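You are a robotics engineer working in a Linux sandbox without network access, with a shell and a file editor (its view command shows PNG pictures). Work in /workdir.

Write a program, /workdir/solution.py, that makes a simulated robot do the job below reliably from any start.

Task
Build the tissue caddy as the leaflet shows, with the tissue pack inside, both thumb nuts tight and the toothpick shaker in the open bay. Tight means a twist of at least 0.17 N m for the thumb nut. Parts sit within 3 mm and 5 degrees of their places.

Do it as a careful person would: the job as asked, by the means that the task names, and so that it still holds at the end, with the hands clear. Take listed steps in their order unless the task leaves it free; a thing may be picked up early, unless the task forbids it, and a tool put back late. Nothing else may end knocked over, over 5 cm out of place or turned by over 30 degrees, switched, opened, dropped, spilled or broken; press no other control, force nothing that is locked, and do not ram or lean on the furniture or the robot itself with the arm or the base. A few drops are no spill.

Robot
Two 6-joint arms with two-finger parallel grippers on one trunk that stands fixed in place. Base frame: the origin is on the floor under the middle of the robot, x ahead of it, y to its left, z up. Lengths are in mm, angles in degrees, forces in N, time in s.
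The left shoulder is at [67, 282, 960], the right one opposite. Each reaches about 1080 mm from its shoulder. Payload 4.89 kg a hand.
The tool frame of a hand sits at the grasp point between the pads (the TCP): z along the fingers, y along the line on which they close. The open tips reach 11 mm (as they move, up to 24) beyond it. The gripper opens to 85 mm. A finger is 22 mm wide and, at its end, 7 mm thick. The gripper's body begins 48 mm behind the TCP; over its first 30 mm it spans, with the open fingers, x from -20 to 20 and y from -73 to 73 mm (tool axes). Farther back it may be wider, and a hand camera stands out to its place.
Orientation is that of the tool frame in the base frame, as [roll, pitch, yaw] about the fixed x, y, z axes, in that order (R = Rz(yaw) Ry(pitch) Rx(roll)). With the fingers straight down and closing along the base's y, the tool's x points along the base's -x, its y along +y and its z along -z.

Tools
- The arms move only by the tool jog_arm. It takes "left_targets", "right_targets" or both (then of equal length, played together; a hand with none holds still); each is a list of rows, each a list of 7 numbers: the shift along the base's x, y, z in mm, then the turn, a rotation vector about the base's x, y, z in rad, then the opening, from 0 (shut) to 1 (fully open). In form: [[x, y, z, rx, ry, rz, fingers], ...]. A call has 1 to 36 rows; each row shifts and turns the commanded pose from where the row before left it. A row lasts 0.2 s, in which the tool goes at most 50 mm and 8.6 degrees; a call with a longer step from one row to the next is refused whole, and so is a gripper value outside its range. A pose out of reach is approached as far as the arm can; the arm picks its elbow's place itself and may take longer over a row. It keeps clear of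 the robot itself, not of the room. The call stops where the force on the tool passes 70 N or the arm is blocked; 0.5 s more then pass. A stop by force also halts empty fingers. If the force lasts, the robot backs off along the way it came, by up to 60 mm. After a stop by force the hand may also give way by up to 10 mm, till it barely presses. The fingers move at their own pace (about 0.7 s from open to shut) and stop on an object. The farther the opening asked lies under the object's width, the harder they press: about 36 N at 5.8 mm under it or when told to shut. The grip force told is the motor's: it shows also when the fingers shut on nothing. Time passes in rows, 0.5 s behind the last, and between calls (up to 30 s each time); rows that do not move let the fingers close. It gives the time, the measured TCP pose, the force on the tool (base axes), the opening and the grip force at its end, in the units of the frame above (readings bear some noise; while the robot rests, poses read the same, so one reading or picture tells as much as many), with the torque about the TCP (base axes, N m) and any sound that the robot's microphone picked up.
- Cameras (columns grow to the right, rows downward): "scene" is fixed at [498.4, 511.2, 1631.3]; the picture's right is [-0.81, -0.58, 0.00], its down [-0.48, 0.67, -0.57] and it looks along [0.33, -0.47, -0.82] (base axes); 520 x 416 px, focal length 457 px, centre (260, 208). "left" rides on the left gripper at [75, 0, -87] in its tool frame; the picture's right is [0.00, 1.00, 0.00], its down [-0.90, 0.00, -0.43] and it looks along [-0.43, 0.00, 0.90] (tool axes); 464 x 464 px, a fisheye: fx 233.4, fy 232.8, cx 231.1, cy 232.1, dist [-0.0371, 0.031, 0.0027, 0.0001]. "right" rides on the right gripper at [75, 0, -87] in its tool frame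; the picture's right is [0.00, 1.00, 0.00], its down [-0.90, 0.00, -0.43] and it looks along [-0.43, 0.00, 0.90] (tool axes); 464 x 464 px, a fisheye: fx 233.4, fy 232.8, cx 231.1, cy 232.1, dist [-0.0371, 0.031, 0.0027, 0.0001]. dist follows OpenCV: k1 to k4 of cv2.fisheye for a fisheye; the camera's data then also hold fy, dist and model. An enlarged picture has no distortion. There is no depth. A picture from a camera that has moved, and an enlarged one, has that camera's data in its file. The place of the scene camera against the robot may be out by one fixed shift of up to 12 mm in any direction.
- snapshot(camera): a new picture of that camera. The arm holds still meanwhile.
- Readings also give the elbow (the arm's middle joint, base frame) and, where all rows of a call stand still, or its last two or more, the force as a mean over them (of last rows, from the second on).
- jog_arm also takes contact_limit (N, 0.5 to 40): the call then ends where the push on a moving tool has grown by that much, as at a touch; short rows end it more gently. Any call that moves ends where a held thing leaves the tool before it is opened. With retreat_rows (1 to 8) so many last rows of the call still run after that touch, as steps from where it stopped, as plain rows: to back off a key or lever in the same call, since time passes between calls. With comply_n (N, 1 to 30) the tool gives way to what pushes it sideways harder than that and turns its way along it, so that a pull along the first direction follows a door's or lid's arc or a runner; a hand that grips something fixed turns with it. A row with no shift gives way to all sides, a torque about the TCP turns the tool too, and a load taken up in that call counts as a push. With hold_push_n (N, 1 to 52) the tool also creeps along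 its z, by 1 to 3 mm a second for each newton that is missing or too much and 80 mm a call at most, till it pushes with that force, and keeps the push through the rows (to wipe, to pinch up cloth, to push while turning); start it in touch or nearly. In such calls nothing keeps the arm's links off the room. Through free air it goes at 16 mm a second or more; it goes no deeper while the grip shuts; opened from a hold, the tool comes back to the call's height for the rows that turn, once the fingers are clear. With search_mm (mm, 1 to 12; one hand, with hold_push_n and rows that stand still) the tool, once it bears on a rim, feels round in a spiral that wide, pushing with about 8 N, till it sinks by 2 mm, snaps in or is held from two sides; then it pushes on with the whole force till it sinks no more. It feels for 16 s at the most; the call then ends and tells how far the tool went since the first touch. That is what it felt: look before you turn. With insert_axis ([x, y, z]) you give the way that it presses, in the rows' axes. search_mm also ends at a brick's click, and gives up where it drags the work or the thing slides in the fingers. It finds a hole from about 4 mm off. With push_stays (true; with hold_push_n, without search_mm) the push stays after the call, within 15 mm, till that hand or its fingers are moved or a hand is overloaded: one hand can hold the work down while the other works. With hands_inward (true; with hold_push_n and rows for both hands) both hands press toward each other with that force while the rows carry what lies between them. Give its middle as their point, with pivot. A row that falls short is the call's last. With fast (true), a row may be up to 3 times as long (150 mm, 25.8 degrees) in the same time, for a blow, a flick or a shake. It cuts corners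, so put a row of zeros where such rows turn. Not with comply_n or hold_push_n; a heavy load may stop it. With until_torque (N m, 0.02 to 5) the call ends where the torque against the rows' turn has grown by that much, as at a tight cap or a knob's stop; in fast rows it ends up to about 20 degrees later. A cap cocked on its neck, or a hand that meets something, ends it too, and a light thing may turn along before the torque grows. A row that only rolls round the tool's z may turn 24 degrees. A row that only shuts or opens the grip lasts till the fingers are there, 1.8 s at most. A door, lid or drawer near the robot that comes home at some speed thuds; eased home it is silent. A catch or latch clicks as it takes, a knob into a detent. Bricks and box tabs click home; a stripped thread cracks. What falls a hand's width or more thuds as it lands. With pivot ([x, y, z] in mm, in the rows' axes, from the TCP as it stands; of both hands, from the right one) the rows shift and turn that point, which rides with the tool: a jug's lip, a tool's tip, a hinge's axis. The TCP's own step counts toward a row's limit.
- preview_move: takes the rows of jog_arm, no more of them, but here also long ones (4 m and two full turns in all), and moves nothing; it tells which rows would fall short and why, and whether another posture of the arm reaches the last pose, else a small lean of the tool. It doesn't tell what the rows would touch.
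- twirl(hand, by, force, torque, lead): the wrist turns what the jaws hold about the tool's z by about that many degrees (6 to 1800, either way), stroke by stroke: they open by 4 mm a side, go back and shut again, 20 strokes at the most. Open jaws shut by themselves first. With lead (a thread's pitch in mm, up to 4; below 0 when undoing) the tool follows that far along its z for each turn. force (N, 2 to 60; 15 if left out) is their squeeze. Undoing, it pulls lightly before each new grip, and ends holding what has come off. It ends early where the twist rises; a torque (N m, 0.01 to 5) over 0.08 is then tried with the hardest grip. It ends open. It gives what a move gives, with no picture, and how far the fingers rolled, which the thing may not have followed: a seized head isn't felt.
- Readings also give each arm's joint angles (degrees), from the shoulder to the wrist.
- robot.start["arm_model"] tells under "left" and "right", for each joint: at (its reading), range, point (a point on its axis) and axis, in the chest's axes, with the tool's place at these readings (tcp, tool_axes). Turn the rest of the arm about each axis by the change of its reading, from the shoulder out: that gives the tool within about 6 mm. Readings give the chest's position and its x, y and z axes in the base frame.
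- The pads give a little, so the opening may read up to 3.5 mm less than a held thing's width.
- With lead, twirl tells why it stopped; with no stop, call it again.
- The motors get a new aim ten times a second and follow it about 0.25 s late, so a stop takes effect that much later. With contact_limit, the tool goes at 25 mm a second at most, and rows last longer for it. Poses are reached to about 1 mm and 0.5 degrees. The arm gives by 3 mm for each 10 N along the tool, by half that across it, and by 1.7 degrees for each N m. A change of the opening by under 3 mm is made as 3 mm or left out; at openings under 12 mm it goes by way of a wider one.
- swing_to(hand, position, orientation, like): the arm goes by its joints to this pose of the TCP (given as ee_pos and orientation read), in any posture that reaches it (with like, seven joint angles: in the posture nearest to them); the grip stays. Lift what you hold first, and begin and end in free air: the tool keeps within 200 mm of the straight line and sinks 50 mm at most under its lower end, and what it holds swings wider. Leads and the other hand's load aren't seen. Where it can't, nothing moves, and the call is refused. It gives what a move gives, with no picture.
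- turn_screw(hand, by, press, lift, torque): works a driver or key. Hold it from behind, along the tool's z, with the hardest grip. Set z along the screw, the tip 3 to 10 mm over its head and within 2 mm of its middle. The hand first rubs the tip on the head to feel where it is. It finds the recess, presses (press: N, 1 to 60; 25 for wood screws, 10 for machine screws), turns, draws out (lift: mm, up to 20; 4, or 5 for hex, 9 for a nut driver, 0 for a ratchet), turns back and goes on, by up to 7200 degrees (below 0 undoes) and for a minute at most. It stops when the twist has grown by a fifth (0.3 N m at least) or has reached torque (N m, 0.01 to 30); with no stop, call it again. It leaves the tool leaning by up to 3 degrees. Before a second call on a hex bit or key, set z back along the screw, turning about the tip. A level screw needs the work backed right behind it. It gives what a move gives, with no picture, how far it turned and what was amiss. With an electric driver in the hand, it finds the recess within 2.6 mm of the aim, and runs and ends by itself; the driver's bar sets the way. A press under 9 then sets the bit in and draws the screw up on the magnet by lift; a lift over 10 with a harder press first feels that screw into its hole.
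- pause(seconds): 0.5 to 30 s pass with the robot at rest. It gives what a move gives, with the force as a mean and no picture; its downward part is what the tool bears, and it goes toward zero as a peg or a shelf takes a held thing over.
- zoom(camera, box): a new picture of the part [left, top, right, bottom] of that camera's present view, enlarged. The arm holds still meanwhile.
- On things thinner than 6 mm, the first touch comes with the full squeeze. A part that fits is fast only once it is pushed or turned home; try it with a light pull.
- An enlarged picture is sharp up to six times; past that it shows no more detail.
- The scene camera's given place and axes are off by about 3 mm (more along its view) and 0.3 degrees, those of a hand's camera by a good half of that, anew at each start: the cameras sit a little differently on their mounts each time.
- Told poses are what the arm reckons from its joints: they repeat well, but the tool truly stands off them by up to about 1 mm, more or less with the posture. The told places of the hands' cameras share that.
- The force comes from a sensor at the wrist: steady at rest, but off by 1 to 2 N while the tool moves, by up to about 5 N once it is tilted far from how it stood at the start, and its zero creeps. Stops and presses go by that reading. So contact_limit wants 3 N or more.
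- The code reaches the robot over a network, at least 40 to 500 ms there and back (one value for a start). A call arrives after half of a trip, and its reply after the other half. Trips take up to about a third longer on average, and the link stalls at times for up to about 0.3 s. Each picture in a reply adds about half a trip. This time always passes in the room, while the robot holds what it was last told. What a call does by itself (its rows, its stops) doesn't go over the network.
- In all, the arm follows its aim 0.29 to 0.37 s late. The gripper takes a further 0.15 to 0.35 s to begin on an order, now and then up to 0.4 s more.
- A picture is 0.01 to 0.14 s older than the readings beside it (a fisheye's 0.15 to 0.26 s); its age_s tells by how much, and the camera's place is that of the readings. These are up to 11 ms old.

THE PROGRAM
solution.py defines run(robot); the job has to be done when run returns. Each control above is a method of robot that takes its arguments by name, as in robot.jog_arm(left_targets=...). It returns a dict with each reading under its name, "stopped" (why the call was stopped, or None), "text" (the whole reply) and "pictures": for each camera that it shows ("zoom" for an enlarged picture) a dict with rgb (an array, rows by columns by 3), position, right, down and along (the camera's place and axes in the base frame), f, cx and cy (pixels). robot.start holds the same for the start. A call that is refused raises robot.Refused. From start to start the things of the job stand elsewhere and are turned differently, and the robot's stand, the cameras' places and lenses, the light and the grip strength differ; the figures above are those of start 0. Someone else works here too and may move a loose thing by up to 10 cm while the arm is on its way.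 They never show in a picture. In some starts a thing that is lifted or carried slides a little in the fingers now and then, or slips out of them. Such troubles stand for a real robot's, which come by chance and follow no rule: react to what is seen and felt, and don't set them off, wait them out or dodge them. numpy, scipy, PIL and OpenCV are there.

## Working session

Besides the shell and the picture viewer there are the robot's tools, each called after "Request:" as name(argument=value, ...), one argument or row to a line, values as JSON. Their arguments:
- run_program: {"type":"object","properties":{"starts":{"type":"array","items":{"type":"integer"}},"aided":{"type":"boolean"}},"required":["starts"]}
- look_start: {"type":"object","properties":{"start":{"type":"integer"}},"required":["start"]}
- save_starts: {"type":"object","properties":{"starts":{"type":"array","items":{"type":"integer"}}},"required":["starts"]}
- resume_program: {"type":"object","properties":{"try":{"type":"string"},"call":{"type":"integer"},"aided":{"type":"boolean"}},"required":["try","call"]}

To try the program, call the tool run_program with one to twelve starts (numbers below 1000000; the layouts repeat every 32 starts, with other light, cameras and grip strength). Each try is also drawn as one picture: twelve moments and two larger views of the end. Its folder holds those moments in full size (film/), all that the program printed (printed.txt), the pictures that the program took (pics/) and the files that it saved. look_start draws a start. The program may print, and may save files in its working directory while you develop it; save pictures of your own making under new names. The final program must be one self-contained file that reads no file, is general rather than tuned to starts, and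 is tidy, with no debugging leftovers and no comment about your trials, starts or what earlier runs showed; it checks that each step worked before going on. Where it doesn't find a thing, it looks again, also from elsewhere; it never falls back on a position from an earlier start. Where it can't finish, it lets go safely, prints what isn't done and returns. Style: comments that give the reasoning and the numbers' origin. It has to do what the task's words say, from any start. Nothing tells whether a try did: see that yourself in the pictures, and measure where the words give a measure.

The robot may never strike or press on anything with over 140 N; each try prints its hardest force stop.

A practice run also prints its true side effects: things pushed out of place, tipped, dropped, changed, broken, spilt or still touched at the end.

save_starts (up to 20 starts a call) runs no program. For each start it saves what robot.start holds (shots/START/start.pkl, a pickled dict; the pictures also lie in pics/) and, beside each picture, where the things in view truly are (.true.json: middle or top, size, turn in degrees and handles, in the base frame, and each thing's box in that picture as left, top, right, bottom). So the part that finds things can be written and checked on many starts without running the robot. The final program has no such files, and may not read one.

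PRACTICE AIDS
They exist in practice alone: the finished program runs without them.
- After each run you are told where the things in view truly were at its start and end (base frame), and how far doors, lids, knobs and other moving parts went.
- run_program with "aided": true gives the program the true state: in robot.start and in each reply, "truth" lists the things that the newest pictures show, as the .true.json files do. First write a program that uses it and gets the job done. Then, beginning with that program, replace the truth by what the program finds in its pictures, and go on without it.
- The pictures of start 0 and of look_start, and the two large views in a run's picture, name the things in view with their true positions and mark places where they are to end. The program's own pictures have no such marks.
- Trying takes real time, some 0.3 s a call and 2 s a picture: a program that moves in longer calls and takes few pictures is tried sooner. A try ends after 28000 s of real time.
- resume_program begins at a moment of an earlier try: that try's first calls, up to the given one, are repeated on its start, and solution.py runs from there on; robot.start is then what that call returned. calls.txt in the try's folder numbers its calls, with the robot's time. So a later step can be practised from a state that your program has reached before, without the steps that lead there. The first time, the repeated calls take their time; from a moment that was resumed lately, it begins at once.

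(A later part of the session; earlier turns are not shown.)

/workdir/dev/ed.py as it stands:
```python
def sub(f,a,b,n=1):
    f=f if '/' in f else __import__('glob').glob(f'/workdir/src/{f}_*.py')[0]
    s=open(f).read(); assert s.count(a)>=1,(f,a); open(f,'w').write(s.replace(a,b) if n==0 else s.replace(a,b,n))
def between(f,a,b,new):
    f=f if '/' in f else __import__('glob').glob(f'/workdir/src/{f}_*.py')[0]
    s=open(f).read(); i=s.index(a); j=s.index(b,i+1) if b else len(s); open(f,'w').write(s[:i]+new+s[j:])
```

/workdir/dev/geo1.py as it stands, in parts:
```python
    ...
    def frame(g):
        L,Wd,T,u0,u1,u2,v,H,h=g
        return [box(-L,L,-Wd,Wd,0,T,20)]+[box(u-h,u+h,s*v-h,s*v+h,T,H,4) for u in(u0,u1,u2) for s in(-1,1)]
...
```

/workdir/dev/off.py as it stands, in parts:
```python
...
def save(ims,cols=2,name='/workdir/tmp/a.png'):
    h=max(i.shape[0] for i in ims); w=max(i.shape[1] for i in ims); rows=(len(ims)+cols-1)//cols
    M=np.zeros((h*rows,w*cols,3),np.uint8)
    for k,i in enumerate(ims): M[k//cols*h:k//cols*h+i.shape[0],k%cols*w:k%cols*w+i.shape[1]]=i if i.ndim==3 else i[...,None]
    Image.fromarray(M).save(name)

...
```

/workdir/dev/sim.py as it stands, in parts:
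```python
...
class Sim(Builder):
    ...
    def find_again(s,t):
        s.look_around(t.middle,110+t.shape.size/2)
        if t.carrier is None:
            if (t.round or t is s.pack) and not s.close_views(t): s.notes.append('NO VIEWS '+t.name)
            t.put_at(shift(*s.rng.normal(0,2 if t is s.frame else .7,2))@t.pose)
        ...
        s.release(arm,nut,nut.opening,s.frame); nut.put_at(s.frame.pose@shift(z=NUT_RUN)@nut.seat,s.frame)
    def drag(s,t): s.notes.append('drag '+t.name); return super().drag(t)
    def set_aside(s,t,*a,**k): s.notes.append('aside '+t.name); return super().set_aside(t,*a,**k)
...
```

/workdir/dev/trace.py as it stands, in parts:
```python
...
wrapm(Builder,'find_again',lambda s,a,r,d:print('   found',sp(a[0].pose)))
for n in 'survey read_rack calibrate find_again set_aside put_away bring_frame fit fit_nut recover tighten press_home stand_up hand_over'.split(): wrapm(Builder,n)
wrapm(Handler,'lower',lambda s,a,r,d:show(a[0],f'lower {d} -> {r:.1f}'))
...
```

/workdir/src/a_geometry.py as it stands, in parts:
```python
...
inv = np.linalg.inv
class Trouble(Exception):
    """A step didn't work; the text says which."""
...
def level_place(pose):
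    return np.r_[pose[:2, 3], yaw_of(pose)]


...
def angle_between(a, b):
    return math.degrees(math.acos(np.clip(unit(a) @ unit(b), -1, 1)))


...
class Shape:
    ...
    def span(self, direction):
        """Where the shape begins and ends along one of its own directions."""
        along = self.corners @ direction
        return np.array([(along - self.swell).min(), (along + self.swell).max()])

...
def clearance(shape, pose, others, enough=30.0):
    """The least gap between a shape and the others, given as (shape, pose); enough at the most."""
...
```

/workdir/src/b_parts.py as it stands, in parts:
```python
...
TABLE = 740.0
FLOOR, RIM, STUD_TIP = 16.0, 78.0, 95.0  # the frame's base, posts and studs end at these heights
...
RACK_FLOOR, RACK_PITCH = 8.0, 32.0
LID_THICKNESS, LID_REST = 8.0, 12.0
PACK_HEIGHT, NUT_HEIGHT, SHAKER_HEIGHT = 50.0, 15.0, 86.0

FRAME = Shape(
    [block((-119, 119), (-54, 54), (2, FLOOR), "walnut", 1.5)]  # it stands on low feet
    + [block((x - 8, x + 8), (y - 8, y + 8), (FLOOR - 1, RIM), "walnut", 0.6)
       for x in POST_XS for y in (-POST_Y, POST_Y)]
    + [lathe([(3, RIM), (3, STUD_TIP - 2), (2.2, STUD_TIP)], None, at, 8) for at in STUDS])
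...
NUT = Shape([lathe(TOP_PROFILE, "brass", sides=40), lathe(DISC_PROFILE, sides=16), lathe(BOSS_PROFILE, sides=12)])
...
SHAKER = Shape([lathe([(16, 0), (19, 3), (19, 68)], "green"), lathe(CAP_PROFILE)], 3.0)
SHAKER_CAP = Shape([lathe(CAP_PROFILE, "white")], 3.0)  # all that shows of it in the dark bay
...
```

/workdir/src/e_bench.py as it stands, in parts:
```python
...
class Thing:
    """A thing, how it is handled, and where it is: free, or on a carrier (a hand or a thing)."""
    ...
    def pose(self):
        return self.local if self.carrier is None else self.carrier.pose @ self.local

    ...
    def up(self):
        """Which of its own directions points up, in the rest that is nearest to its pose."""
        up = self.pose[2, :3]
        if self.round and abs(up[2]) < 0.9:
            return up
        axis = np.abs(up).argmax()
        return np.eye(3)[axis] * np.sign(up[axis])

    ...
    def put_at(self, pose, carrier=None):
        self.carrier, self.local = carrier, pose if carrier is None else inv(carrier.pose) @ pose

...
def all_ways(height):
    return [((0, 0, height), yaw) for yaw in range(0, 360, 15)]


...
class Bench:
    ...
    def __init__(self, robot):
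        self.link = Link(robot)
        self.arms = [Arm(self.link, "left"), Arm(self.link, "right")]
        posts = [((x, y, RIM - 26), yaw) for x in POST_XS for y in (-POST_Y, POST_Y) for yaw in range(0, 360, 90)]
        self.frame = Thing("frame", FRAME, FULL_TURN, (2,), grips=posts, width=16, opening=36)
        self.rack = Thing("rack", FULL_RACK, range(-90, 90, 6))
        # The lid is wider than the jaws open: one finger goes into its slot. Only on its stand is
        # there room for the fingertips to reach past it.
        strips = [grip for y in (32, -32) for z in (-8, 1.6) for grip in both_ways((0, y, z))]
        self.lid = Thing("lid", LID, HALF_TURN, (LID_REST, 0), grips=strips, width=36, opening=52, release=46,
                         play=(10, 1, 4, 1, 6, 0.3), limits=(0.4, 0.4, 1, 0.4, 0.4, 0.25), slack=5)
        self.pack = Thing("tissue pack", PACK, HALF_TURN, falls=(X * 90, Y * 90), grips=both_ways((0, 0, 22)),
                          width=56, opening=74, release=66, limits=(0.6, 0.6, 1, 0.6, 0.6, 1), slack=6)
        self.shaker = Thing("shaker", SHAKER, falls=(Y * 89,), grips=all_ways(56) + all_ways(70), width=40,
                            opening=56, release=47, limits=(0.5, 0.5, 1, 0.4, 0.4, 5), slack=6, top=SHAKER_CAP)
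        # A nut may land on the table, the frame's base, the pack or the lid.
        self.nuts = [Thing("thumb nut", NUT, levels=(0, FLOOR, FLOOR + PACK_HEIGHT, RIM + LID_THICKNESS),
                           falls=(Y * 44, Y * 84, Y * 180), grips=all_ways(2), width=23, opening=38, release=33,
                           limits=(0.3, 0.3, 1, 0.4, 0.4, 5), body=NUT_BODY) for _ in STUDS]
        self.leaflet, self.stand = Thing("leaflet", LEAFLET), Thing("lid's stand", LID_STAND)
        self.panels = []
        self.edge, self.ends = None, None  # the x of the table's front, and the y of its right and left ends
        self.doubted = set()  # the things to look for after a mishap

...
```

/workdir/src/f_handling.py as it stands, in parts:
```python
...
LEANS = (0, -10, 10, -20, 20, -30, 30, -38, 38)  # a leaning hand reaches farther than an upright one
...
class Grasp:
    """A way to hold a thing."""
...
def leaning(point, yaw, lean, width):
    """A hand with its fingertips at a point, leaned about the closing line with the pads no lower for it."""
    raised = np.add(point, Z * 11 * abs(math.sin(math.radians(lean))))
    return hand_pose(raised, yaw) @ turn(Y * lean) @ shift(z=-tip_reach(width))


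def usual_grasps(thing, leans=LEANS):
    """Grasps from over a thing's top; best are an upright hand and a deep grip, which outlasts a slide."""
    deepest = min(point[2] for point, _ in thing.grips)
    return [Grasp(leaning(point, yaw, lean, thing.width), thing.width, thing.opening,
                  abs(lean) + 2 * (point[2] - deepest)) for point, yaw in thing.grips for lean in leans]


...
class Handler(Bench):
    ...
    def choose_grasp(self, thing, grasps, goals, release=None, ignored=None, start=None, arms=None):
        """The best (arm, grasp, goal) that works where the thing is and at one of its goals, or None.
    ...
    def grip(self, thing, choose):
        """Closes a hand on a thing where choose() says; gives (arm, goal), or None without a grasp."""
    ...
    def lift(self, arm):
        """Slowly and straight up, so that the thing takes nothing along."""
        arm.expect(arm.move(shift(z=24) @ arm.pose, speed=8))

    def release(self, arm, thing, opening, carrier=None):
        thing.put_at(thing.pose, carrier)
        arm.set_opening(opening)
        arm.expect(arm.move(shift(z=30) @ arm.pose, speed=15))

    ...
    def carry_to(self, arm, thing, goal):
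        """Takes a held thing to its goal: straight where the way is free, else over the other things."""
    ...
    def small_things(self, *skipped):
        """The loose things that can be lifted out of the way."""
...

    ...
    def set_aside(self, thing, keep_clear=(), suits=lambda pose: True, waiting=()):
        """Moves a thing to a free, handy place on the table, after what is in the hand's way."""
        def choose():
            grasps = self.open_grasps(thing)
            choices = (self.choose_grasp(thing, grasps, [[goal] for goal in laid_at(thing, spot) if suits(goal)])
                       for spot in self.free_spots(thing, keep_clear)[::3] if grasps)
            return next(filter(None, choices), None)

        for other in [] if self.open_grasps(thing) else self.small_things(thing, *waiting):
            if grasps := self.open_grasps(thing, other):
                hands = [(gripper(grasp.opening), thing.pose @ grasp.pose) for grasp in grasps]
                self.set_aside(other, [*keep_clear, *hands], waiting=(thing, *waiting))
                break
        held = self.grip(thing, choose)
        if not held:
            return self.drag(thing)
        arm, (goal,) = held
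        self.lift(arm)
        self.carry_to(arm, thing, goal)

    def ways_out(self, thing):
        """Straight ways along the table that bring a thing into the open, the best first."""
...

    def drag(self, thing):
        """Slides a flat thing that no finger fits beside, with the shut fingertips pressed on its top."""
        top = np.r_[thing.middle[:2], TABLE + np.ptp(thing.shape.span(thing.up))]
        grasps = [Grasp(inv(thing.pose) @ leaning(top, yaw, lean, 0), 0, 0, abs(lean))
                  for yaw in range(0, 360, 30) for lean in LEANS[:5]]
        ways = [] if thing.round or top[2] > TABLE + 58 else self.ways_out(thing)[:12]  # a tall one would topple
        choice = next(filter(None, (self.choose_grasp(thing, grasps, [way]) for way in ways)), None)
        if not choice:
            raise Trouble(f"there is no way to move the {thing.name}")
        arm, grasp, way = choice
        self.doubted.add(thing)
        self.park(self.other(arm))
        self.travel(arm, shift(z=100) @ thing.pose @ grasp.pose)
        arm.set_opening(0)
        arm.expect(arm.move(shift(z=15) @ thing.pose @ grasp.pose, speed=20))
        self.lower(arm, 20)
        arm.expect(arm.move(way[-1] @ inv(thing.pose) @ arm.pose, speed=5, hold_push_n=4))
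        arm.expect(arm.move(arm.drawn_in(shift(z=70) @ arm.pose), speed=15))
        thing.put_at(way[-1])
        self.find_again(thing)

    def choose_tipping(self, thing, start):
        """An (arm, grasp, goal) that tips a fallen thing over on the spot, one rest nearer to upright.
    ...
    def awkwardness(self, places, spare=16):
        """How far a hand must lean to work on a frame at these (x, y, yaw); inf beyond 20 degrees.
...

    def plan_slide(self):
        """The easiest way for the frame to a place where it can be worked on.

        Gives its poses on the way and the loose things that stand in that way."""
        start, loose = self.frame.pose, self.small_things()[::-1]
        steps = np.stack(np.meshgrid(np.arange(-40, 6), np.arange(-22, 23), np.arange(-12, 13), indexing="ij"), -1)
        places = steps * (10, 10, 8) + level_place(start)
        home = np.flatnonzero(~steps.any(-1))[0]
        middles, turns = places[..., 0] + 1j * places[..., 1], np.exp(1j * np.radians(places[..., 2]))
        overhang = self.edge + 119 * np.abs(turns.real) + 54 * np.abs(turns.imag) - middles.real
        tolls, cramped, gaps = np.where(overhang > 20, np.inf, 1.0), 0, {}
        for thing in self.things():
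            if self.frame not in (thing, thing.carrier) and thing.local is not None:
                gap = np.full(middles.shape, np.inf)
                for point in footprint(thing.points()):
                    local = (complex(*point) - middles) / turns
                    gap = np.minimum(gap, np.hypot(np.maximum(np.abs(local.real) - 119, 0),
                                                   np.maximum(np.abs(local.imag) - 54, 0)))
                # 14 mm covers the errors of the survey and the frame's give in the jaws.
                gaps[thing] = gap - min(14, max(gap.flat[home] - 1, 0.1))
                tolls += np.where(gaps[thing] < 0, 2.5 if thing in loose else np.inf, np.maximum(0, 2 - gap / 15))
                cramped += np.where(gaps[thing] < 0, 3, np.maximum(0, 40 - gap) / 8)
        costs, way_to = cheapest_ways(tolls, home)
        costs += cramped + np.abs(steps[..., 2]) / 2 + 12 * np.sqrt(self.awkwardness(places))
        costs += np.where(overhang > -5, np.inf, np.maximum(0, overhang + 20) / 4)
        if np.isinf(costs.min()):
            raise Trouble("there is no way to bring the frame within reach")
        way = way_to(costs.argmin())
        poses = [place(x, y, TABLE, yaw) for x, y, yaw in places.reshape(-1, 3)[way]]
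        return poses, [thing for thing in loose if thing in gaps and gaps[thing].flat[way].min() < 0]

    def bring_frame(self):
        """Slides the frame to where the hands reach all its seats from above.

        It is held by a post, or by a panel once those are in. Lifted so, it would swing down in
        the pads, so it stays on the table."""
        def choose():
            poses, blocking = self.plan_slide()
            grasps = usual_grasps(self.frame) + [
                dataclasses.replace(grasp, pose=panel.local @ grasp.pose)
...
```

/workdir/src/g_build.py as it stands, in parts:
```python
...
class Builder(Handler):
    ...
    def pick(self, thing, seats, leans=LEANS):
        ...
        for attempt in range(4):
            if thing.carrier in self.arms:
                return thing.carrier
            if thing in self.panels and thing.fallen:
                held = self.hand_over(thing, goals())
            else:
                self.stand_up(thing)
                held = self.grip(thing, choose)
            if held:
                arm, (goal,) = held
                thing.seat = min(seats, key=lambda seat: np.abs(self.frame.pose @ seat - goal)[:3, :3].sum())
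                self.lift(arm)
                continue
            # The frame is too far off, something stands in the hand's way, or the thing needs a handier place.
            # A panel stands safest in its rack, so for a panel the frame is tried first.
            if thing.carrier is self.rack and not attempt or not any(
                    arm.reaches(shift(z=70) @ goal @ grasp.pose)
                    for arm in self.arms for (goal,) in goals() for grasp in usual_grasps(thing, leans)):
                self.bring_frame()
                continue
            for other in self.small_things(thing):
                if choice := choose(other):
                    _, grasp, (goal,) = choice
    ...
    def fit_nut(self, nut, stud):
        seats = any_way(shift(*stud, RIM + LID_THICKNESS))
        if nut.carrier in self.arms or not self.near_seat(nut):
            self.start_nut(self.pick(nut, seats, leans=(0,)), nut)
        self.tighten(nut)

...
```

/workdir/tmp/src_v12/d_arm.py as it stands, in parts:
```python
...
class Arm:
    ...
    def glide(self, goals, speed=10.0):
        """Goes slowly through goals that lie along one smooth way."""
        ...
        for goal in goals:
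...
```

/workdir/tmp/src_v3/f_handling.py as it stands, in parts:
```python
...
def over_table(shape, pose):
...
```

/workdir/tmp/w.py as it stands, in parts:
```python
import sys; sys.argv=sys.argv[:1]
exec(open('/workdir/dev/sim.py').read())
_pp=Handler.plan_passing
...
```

```bash
cd /workdir; cat > dev/sum2.sh <<'EOF'
#!/bin/sh
for d in /workdir/runs/$1_start*; do echo "== $(basename $d) $(grep END $d/trace.txt)"; grep "INJECTED\|trying again\|Not done\|Error\|!! truth\|   found (\|\] stand_up\|\] set_aside\|\] drag" $d/trace.txt | grep -v "was stopped: the held" | awk '/INJECTED/{on=1;n=0} on' | awk '/find_again frame/{next} /^   found/{next} /INJECTED/{n=0} /!! truth/{if(n++>0)next} /stand_up/{next} {print}' | uniq | cut -c1-${2:-110} | head -${3:-24}; done
EOF
sh dev/sum2.sh 057; python3 - <<'EOF'
from PIL import Image
im=Image.new('RGB',(1500,1200))
for i,s in enumerate((0,3,9,5,13)):
    f=Image.open(f'/workdir/runs/057_start{s}/film.png').convert('RGB').crop((70,600,570,1000)); im.paste(f,(500*(i%3),400*(i//3)))
im.crop((0,0,1500,800)).save('/workdir/tmp/a.png')
EOF
```

```text
== 057_start0 END [452 1028s] 111 pictures, cpu 35
INJECTED drop of lid 0.24 [ 887.9 -197.4  884.6]
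      !! truth lid [ 887. -253.  756.] yaw -65.0 tilt 0 off [  18.06  -29.21 -118.01] -30
INJECTED drop of lid 0.78 [804.9  90.7 884.4]
      !! truth lid [927.  50. 752.] yaw -74.0 tilt 175 off [  91.84  -49.73 -121.81] -1
trying again: the lid isn't where it was
trying again: the lid doesn't go home
Not done: the lid, because the lid doesn't go home.
== 057_start13 END [721 1617s] 226 pictures, cpu 115
INJECTED drop of lid 0.34 [ 873.2 -256.3  882.7]
      !! truth lid [ 929. -343.  756.] yaw -72.0 tilt 0 off [  33.4  -107.95 -116.59] -25
INJECTED drop of lid 0.60 [792.3 -93.1 893.2]
      !! truth lid [ 833. -138.  784.] yaw -18.0 tilt 25 off [ 39.74 -76.24 -88.9 ] -18
trying again: the lid isn't where it was
INJECTED drop of thumb nut 0.54 [ 754.3 -101.3  895.1]
      !! truth thumb nut [ 897. -127.  751.] yaw -81.0 tilt 84 off [-26.4   25.73   3.5 ] 0
[363 762s] set_aside thumb nut
INJECTED drop of thumb nut 0.63 [822.4 -48.1 894.7]
      !! truth thumb nut [825. -89. 747.] yaw 10.0 tilt 0 off [-98.4   63.73  -0.5 ] 0
[431 953s] set_aside thumb nut
INJECTED drop of thumb nut 0.92 [ 718.8 -100.5  879.5]
      !! truth thumb nut [ 721. -100.  839.] yaw -63.0 tilt 0 off [  3.03   0.43 -22.4 ] 0
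INJECTED drop of shaker 0.60 [767.1 -35.7 947.1]
      !! truth shaker [746. -23. 845.] yaw -101.0 tilt 88 off [-27.24  12.1  -63.53] 0
trying again: the shaker is lost
Not done: the shaker, because the shaker is lost.
== 057_start17 END [662 1745s] 194 pictures, cpu 128
INJECTED drop of lid 0.31 [ 850.5 -225.9  882.9]
      !! truth lid [ 867. -275.  756.] yaw -107.0 tilt 0 off [  46.45  -62.08 -116.53] 6
INJECTED drop of lid 0.44 [ 799.4 -130.5  893.6]
      !! truth lid [ 805. -211.  753.] yaw -99.0 tilt 9 off [  28.62 -103.59 -119.99] 36
INJECTED drop of thumb nut 0.90 [654.1 -71.1 880.9]
      !! truth thumb nut [645. -40. 833.] yaw 70.0 tilt 180 off [ -9.52  31.48 -28.7 ] 0
[338 793s] set_aside thumb nut
INJECTED drop of thumb nut 0.98 [649.9 -74.7 879.5]
      !! truth thumb nut [ 604. -102.  751.] yaw -51.0 tilt 84 off [ -44.79  -27.45 -110.51] 0
[427 1066s] set_aside thumb nut
[485 1230s] set_aside thumb nut
INJECTED drop of thumb nut 0.56 [802.4 -23.1 894.5]
      !! truth thumb nut [839. -79. 747.] yaw 3.0 tilt 180 off [  37.    -56.04 -129.6 ] 0
[532 1376s] set_aside thumb nut
[553 1439s] set_aside thumb nut
INJECTED drop of thumb nut 0.22 [ 734.2 -216.8  893.8]
      !! truth thumb nut [ 733. -224.  747.] yaw -52.0 tilt 0 off [  -1.43   -7.82 -129.3 ] 0
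INJECTED drop of shaker 0.93 [811.9  18.4 939.6]
      !! truth shaker [812.  19. 799.] yaw 110.0 tilt 0 off [  -1.06   -0.07 -104.8 ] 0
== 057_start19 END [646 1604s] 191 pictures, cpu 127
INJECTED drop of lid 0.51 [ 837.  -209.4  885.1]
      !! truth lid [ 933. -298.  744.] yaw -105.0 tilt 0 off [  64.61  -89.36 -129.19] -9
INJECTED drop of lid 0.31 [ 888.2 -273.8  892.8]
      !! truth lid [ 931. -298.  744.] yaw -104.0 tilt 0 off [  12.45  -16.53 -128.85] -0
INJECTED drop of thumb nut 0.55 [ 720.7 -198.1  894.2]
      !! truth thumb nut [ 695. -200.  752.] yaw -96.0 tilt 139 off [ -0.11 113.95   4.5 ] 0
[369 839s] set_aside thumb nut
[391 902s] set_aside thumb nut
INJECTED drop of thumb nut 0.65 [ 765.5 -190.3  896.2]
      !! truth thumb nut [ 774. -201.  747.] yaw 133.0 tilt 0 off [   9.09  -11.03 -130.11] 0
INJECTED drop of thumb nut 0.57 [ 677.4 -141.5  895.2]
      !! truth thumb nut [ 681. -176.  833.] yaw -177.0 tilt 0 off [  3.86 -35.33 -43.89] 0
INJECTED drop of thumb nut 0.21 [ 675.4 -140.2  894.8]
      !! truth thumb nut [ 662. -226.  751.] yaw -151.0 tilt 84 off [-90.11 -54.54 -87.5 ] 0
[563 1382s] set_aside thumb nut
INJECTED drop of shaker 0.86 [707.2   6.6 938.9]
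      !! truth shaker [705.  10. 799.] yaw 55.0 tilt 0 off [  -2.18    3.63 -104.9 ] 0
== 057_start23 END [636 1442s] 189 pictures, cpu 125
INJECTED drop of lid 0.30 [ 928.1 -274.3  883.4]
      !! truth lid [ 985. -327.  756.] yaw -102.0 tilt 0 off [  26.21  -45.87 -117.39] 1
INJECTED drop of lid 0.31 [ 925.5 -272.6  884.3]
      !! truth lid [ 974. -325.  756.] yaw -104.0 tilt 0 off [  17.99  -44.08 -117.2 ] -1
INJECTED drop of thumb nut 0.83 [ 780.7 -132.2  894.5]
      !! truth thumb nut [ 769. -114.  833.] yaw 86.0 tilt 0 off [-10.87  17.59 -43.61] 0
INJECTED drop of thumb nut 0.22 [682.4 -20.  894.6]
      !! truth thumb nut [660. -59. 751.] yaw 7.0 tilt 84 off [ -23.45  -38.54 -125.7 ] 0
[399 830s] set_aside thumb nut
INJECTED drop of thumb nut 0.93 [752.4  33.4 879.7]
      !! truth thumb nut [725.  16. 750.] yaw 98.0 tilt 39 off [ -27.1   -17.86 -111.5 ] 0
[467 1011s] set_aside thumb nut
trying again: there is no way to move the thumb nut
[483 1057s] set_aside thumb nut
trying again: the left hand lost what it held
INJECTED drop of shaker 0.17 [730.8 160.9 945.8]
      !! truth shaker [713. 235. 760.] yaw 34.0 tilt 90 off [ -18.95   74.61 -151.3 ] 0
== 057_start3 END [371 840s] 116 pictures, cpu 42
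INJECTED drop of lid 0.61 [771.6  44.1 883.8]
      !! truth lid [827. -84. 793.] yaw -48.0 tilt 37 off [  30.6  -148.37  -79.95] 2
trying again: the lid isn't where it was
INJECTED drop of lid 0.86 [756.5 100.2 876.2]
      !! truth lid [786. 134. 782.] yaw -43.0 tilt 52 off [  8.11  10.58 -83.04] 0
[346 768s] set_aside lid
trying again: there is no way to move the lid
[354 790s] set_aside lid
trying again: there is no way to move the lid
[362 813s] set_aside lid
trying again: there is no way to move the lid
[370 835s] set_aside lid
trying again: there is no way to move the lid
Not done: the lid, because there is no way to move the lid.
== 057_start5 END [940 2385s] 310 pictures, cpu 246
INJECTED drop of lid 0.39 [ 819.2 -199.1  884. ]
      !! truth lid [ 881. -279.  756.] yaw -93.0 tilt 0 off [  30.75  -84.45 -117.65] -12
INJECTED drop of lid 0.47 [ 824.8 -161.   884. ]
      !! truth lid [ 837. -167.  752.] yaw -159.0 tilt 9 off [  16.51  -38.45 -121.94] 14
trying again: the lid isn't where it was
INJECTED drop of thumb nut 0.72 [ 759.8 -132.5  894.6]
      !! truth thumb nut [ 728. -296.  749.] yaw 148.0 tilt 44 off [ -31.21 -163.46 -127.9 ] 0
INJECTED drop of thumb nut 0.75 [ 727.4 -295.5  893. ]
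      !! truth thumb nut [ 764. -324.  747.] yaw -58.0 tilt 180 off [  36.32  -28.07 -127.  ] 0
trying again: the right arm was stopped: stopped in row 1 (right hand): the held thing left the tool; the comm
INJECTED drop of thumb nut 0.74 [656.8 -11.6 894.8]
      !! truth thumb nut [678.  -2. 835.] yaw -127.0 tilt 44 off [ 21.61   9.4  -41.5 ] 0
[528 1240s] set_aside thumb nut
INJECTED drop of thumb nut 0.89 [644.6 -15.2 879.3]
      !! truth thumb nut [668.  40. 765.] yaw -73.0 tilt 44 off [ 23.71  54.83 -96.3 ] 0
[605 1459s] set_aside thumb nut
trying again: there is no way to move the thumb nut
[621 1507s] set_aside thumb nut
trying again: there is no way to move the thumb nut
[637 1555s] set_aside thumb nut
trying again: there is no way to move the thumb nut
[653 1603s] set_aside thumb nut
trying again: there is no way to move the thumb nut
[669 1651s] set_aside thumb nut
== 057_start9 END [357 764s] 112 pictures, cpu 38
INJECTED drop of lid 0.82 [730.2 -38.8 883.6]
      !! truth lid [737. -55. 830.] yaw 38.0 tilt 7 off [ 34.05 -32.12 -43.34] -22
INJECTED drop of lid 0.72 [796.3 -78.  875.9]
      !! truth lid [841. -81. 782.] yaw 57.0 tilt 53 off [ 16.44  13.23 -83.16] -3
[324 667s] set_aside lid
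trying again: there is no way to move the lid
[332 694s] set_aside lid
trying again: there is no way to move the lid
[340 716s] set_aside lid
trying again: there is no way to move the lid
[348 738s] set_aside lid
trying again: there is no way to move the lid
[356 760s] set_aside lid
trying again: there is no way to move the lid
Not done: the lid, because there is no way to move the lid.
```

View /workdir/tmp/a.png

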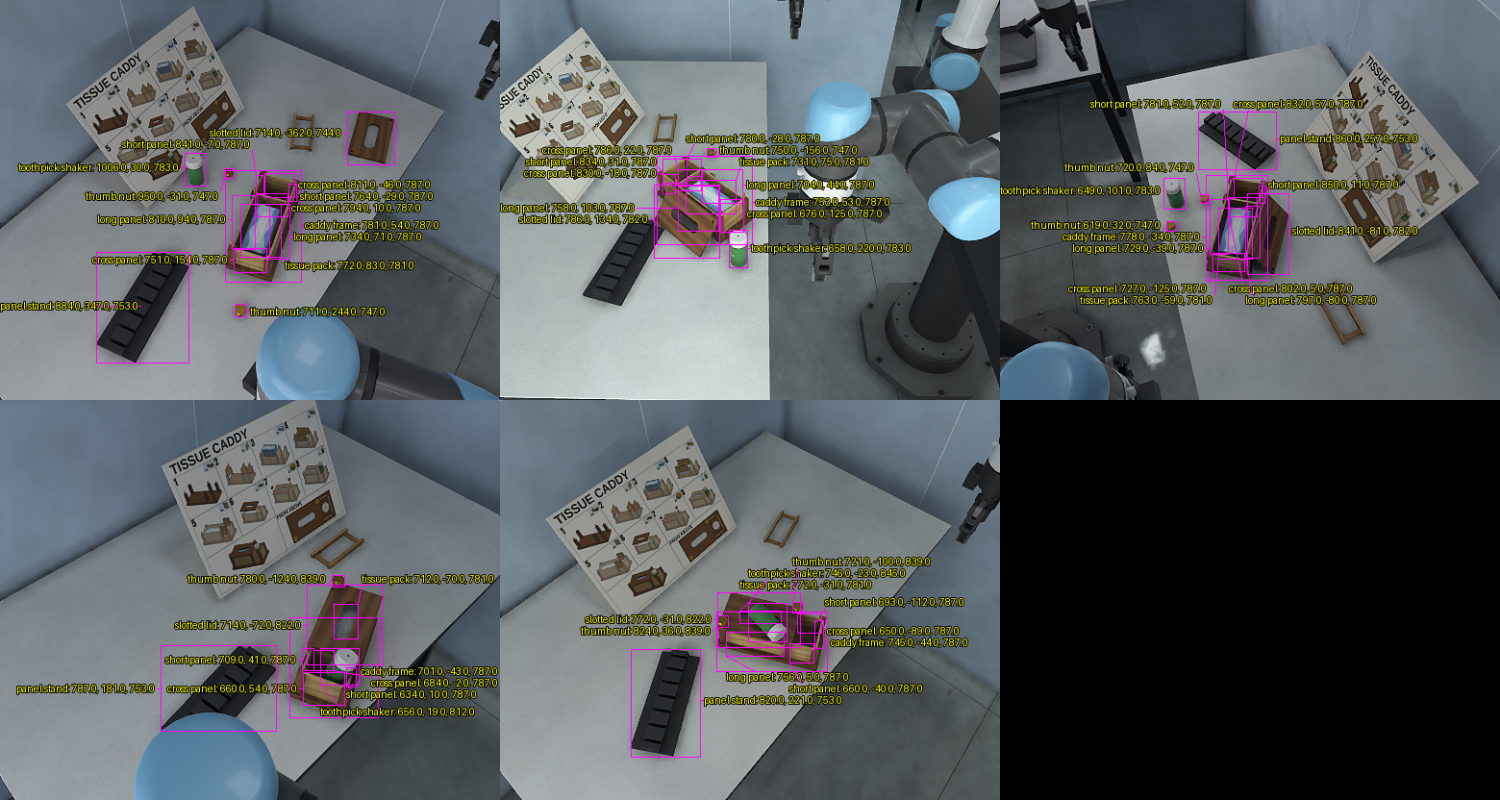

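```bash
cd /workdir && cat > tmp/e.py <<'EOF'
import sys; sys.path.insert(0,'/workdir/dev')
from ed import *
sub('e','''        axis = np.abs(up).argmax()
''','''        axis = np.abs(up).argmax() if self.falls else 2
''')
sub('e','''        self.shaker = Thing("shaker", SHAKER, falls=(Y * 89,), grips=all_ways(56) + all_ways(70), width=40,
                            opening=56, release=47, limits=(0.5, 0.5, 1, 0.4, 0.4, 5), slack=6, top=SHAKER_CAP)
        # A nut may land on the table, the frame's base, the pack or the lid.
        self.nuts = [Thing("thumb nut", NUT, levels=(0, FLOOR, FLOOR + PACK_HEIGHT, RIM + LID_THICKNESS),
''','''        self.shaker = Thing("shaker", SHAKER, levels=(0, LID_TOP), falls=(Y * 89,), width=40, opening=56, release=47,
                            grips=all_ways(56) + all_ways(70), limits=(0.5, 0.5, 1, 0.4, 0.4, 5), slack=6,
                            top=SHAKER_CAP)
        # A nut may land on the table, the frame's base, the pack or the lid.
        self.nuts = [Thing("thumb nut", NUT, levels=(0, FLOOR, FLOOR + PACK_HEIGHT, LID_TOP),
''')
sub('b','''LID_THICKNESS, LID_REST = 8.0, 12.0
''','''LID_THICKNESS, LID_REST = 8.0, 12.0
LID_TOP = RIM + LID_THICKNESS
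''')
sub('g','RIM + LID_THICKNESS','LID_TOP')
sub('f','''        if not held:
            return self.drag(thing)
        arm, (goal,) = held
        self.lift(arm)
        self.carry_to(arm, thing, goal)
''','''        if held:
            arm, (goal,) = held
            self.lift(arm)
            self.carry_to(arm, thing, goal)
        elif not (self.drag(thing) or self.make_room(thing)):
            raise Trouble(f"there is no way to move the {thing.name}")
''')
between('f','    def drag(','        arm, grasp, way = choice','''    def drag(self, thing):
        """Slides a flat thing that no finger fits beside, with the shut fingertips pressed on its top.

        Gives False if it can't: a round thing would roll, and a tall or steep one would topple."""
        top = thing.middle + Z * np.ptp(thing.shape.span(thing.up)) / 2
        if thing.round or top[2] > TABLE + 58 or angle_between(thing.pose[2, :3], thing.up) > 20:
            return False
        grasps = [Grasp(inv(thing.pose) @ leaning(top, yaw, lean, 0), 0, 0, abs(lean))
                  for yaw in range(0, 360, 30) for lean in LEANS[:5]]
        choices = (self.choose_grasp(thing, grasps, [way]) for way in self.ways_out(thing)[:12])
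        if not (choice := next(filter(None, choices), None)):
            return False
''')
sub('f','''        thing.put_at(way[-1])
        self.find_again(thing)
''','''        thing.put_at(way[-1])
        self.find_again(thing)
        return True
''')
between('f','    def plan_slide(','        steps = np.stack','''    def plan_slide(self, shunned=None):
        """The easiest way for the frame to a place where it can be worked on, away from a shunned thing.

        Gives its poses on the way and the loose things that stand in that way."""
        start, loose = self.frame.pose, self.small_things(shunned)[::-1]
''')
sub('f','''                    gap = np.minimum(gap, np.hypot(np.maximum(np.abs(local.real) - 119, 0),
                                                   np.maximum(np.abs(local.imag) - 54, 0)))
                # 14 mm covers the errors of the survey and the frame's give in the jaws.
                gaps[thing] = gap - min(14, max(gap.flat[home] - 1, 0.1))
''','''                    beyond = np.array([np.abs(local.real) - 119, np.abs(local.imag) - 54])
                    gap = np.minimum(gap, np.hypot(*beyond.clip(0)) + beyond.max(0).clip(max=0))
                # 14 mm covers the errors of the survey and the frame's give in the jaws.
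                gaps[thing] = gap - min(14, gap.flat[home] - 1 if thing is shunned else max(gap.flat[home] - 1, 0.1))
''')
sub('f','''        if np.isinf(costs.min()):
            raise Trouble("there is no way to bring the frame within reach")
''','''        if shunned:  # the lid needs 40 mm to fall flat, and an open finger needs less
            costs[gaps[shunned] < 45] = np.inf
        if np.isinf(costs.min()):
            raise Trouble("there is no place to slide the frame to")
''')
between('f','    def bring_frame(',None,'''    def slide_frame(self, shunned=None):
        """Clears the frame's way, and slides it as far along as one grasp allows; gives where it is bound for.

        It is held by a post, or by a panel once those are in. Lifted so, it would swing down in
        the pads, so it stays on the table."""
        def choose():
            poses, blocking = self.plan_slide(shunned)
            grasps = usual_grasps(self.frame) + [
                dataclasses.replace(grasp, pose=panel.local @ grasp.pose)
                for panel in self.panels if panel.carrier is self.frame for grasp in usual_grasps(panel)]
            for count in range(len(poses), 3 * (len(poses) > 3), -3):  # a part of the way is a gain, too
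                if choice := not blocking and self.choose_grasp(self.frame, grasps, [poses[:count]]):
                    return choice
            return None

        poses, blocking = self.plan_slide(shunned)
        for _ in range(6):
            if blocking:
                self.set_aside(blocking[0], [(FRAME, pose) for pose in poses], waiting=(shunned,))
                poses, blocking = self.plan_slide(shunned)
        if held := len(poses) > 1 and self.grip(self.frame, choose):
            arm, way = held
            arm.glide([pose @ inv(self.frame.local) for pose in way[1:]])
            self.release(arm, self.frame, arm.grasp.opening)
            self.find_again(self.frame)
        return poses[-1]

    def bring_frame(self):
        """Slides the frame to where the hands reach all its seats from above."""
        enough = 0
        for _ in range(6):
            if self.awkwardness(level_place(self.frame.pose), 11) <= enough:  # a slide ends within 5 mm of its aim
                return
            enough = self.awkwardness(level_place(self.slide_frame())) + 3
        raise Trouble("the frame can't be brought within reach")

    def make_room(self, thing):
        """Slides the frame away from a thing that lies or leans against it; gives False if it doesn't."""
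        if (over_table(thing.shape, thing.pose) > FLOOR - 2
                or clearance(thing.shape, thing.pose, [(self.frame.shape, self.frame.pose)]) > 25):
            return False
        self.doubted.add(thing)
        self.slide_frame(thing)
        self.find_again(thing)
        return True

''')
sub('/workdir/dev/sim.py',"    def drag(s,t): s.notes.append('drag '+t.name); return super().drag(t)","""    def drag(s,t): r=super().drag(t); s.notes.append(f'drag {t.name} {r}'); return r
    def make_room(s,t): P=s.frame.pose; r=super().make_room(t); s.notes.append(f'room {t.name} {r} {level_place(s.frame.pose)-level_place(P)}'); return r""")
sub('/workdir/dev/trace.py',"stand_up hand_over'","stand_up hand_over drag make_room'")
EOF
python3 tmp/e.py; tail -5 tmp/src_v12/f_handling.py | cat -A | tail -3; tail -4 src/f_handling.py | cat -A; ./mk.sh final; sh dev/many.sh p 0 32 p; LIMIT=400 sh dev/many.sh n 0 40 n; grep -o "[^;]*; [^;]*; [^;]*room[^;]*" tmp/sim_n.txt
```

```text
        raise Trouble("the frame can't be brought within reach")$
$
$
        self.slide_frame(thing)$
        self.find_again(thing)$
        return True$
$
32 ok of 32
Still running in the background as job /tmp/bash_jobs.1000/b088c2f1afd6 (pid 19000).
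```

```bash
cd /workdir; cat /tmp/bash_jobs.1000/b088c2f1afd6/rc; cat tmp/sim_n.txt | tail -60; wc -l src/*.py
```

```text
   223 src/a_geometry.py
    79 src/b_parts.py
   343 src/c_vision.py
   206 src/d_arm.py
   377 src/e_bench.py
   519 src/f_handling.py
   303 src/g_build.py
    10 src/z_run.py
  2060 totalcat: /tmp/bash_jobs.1000/b088c2f1afd6/rc: No such file or directory
cat: tmp/sim_n.txt: No such file or directory
```

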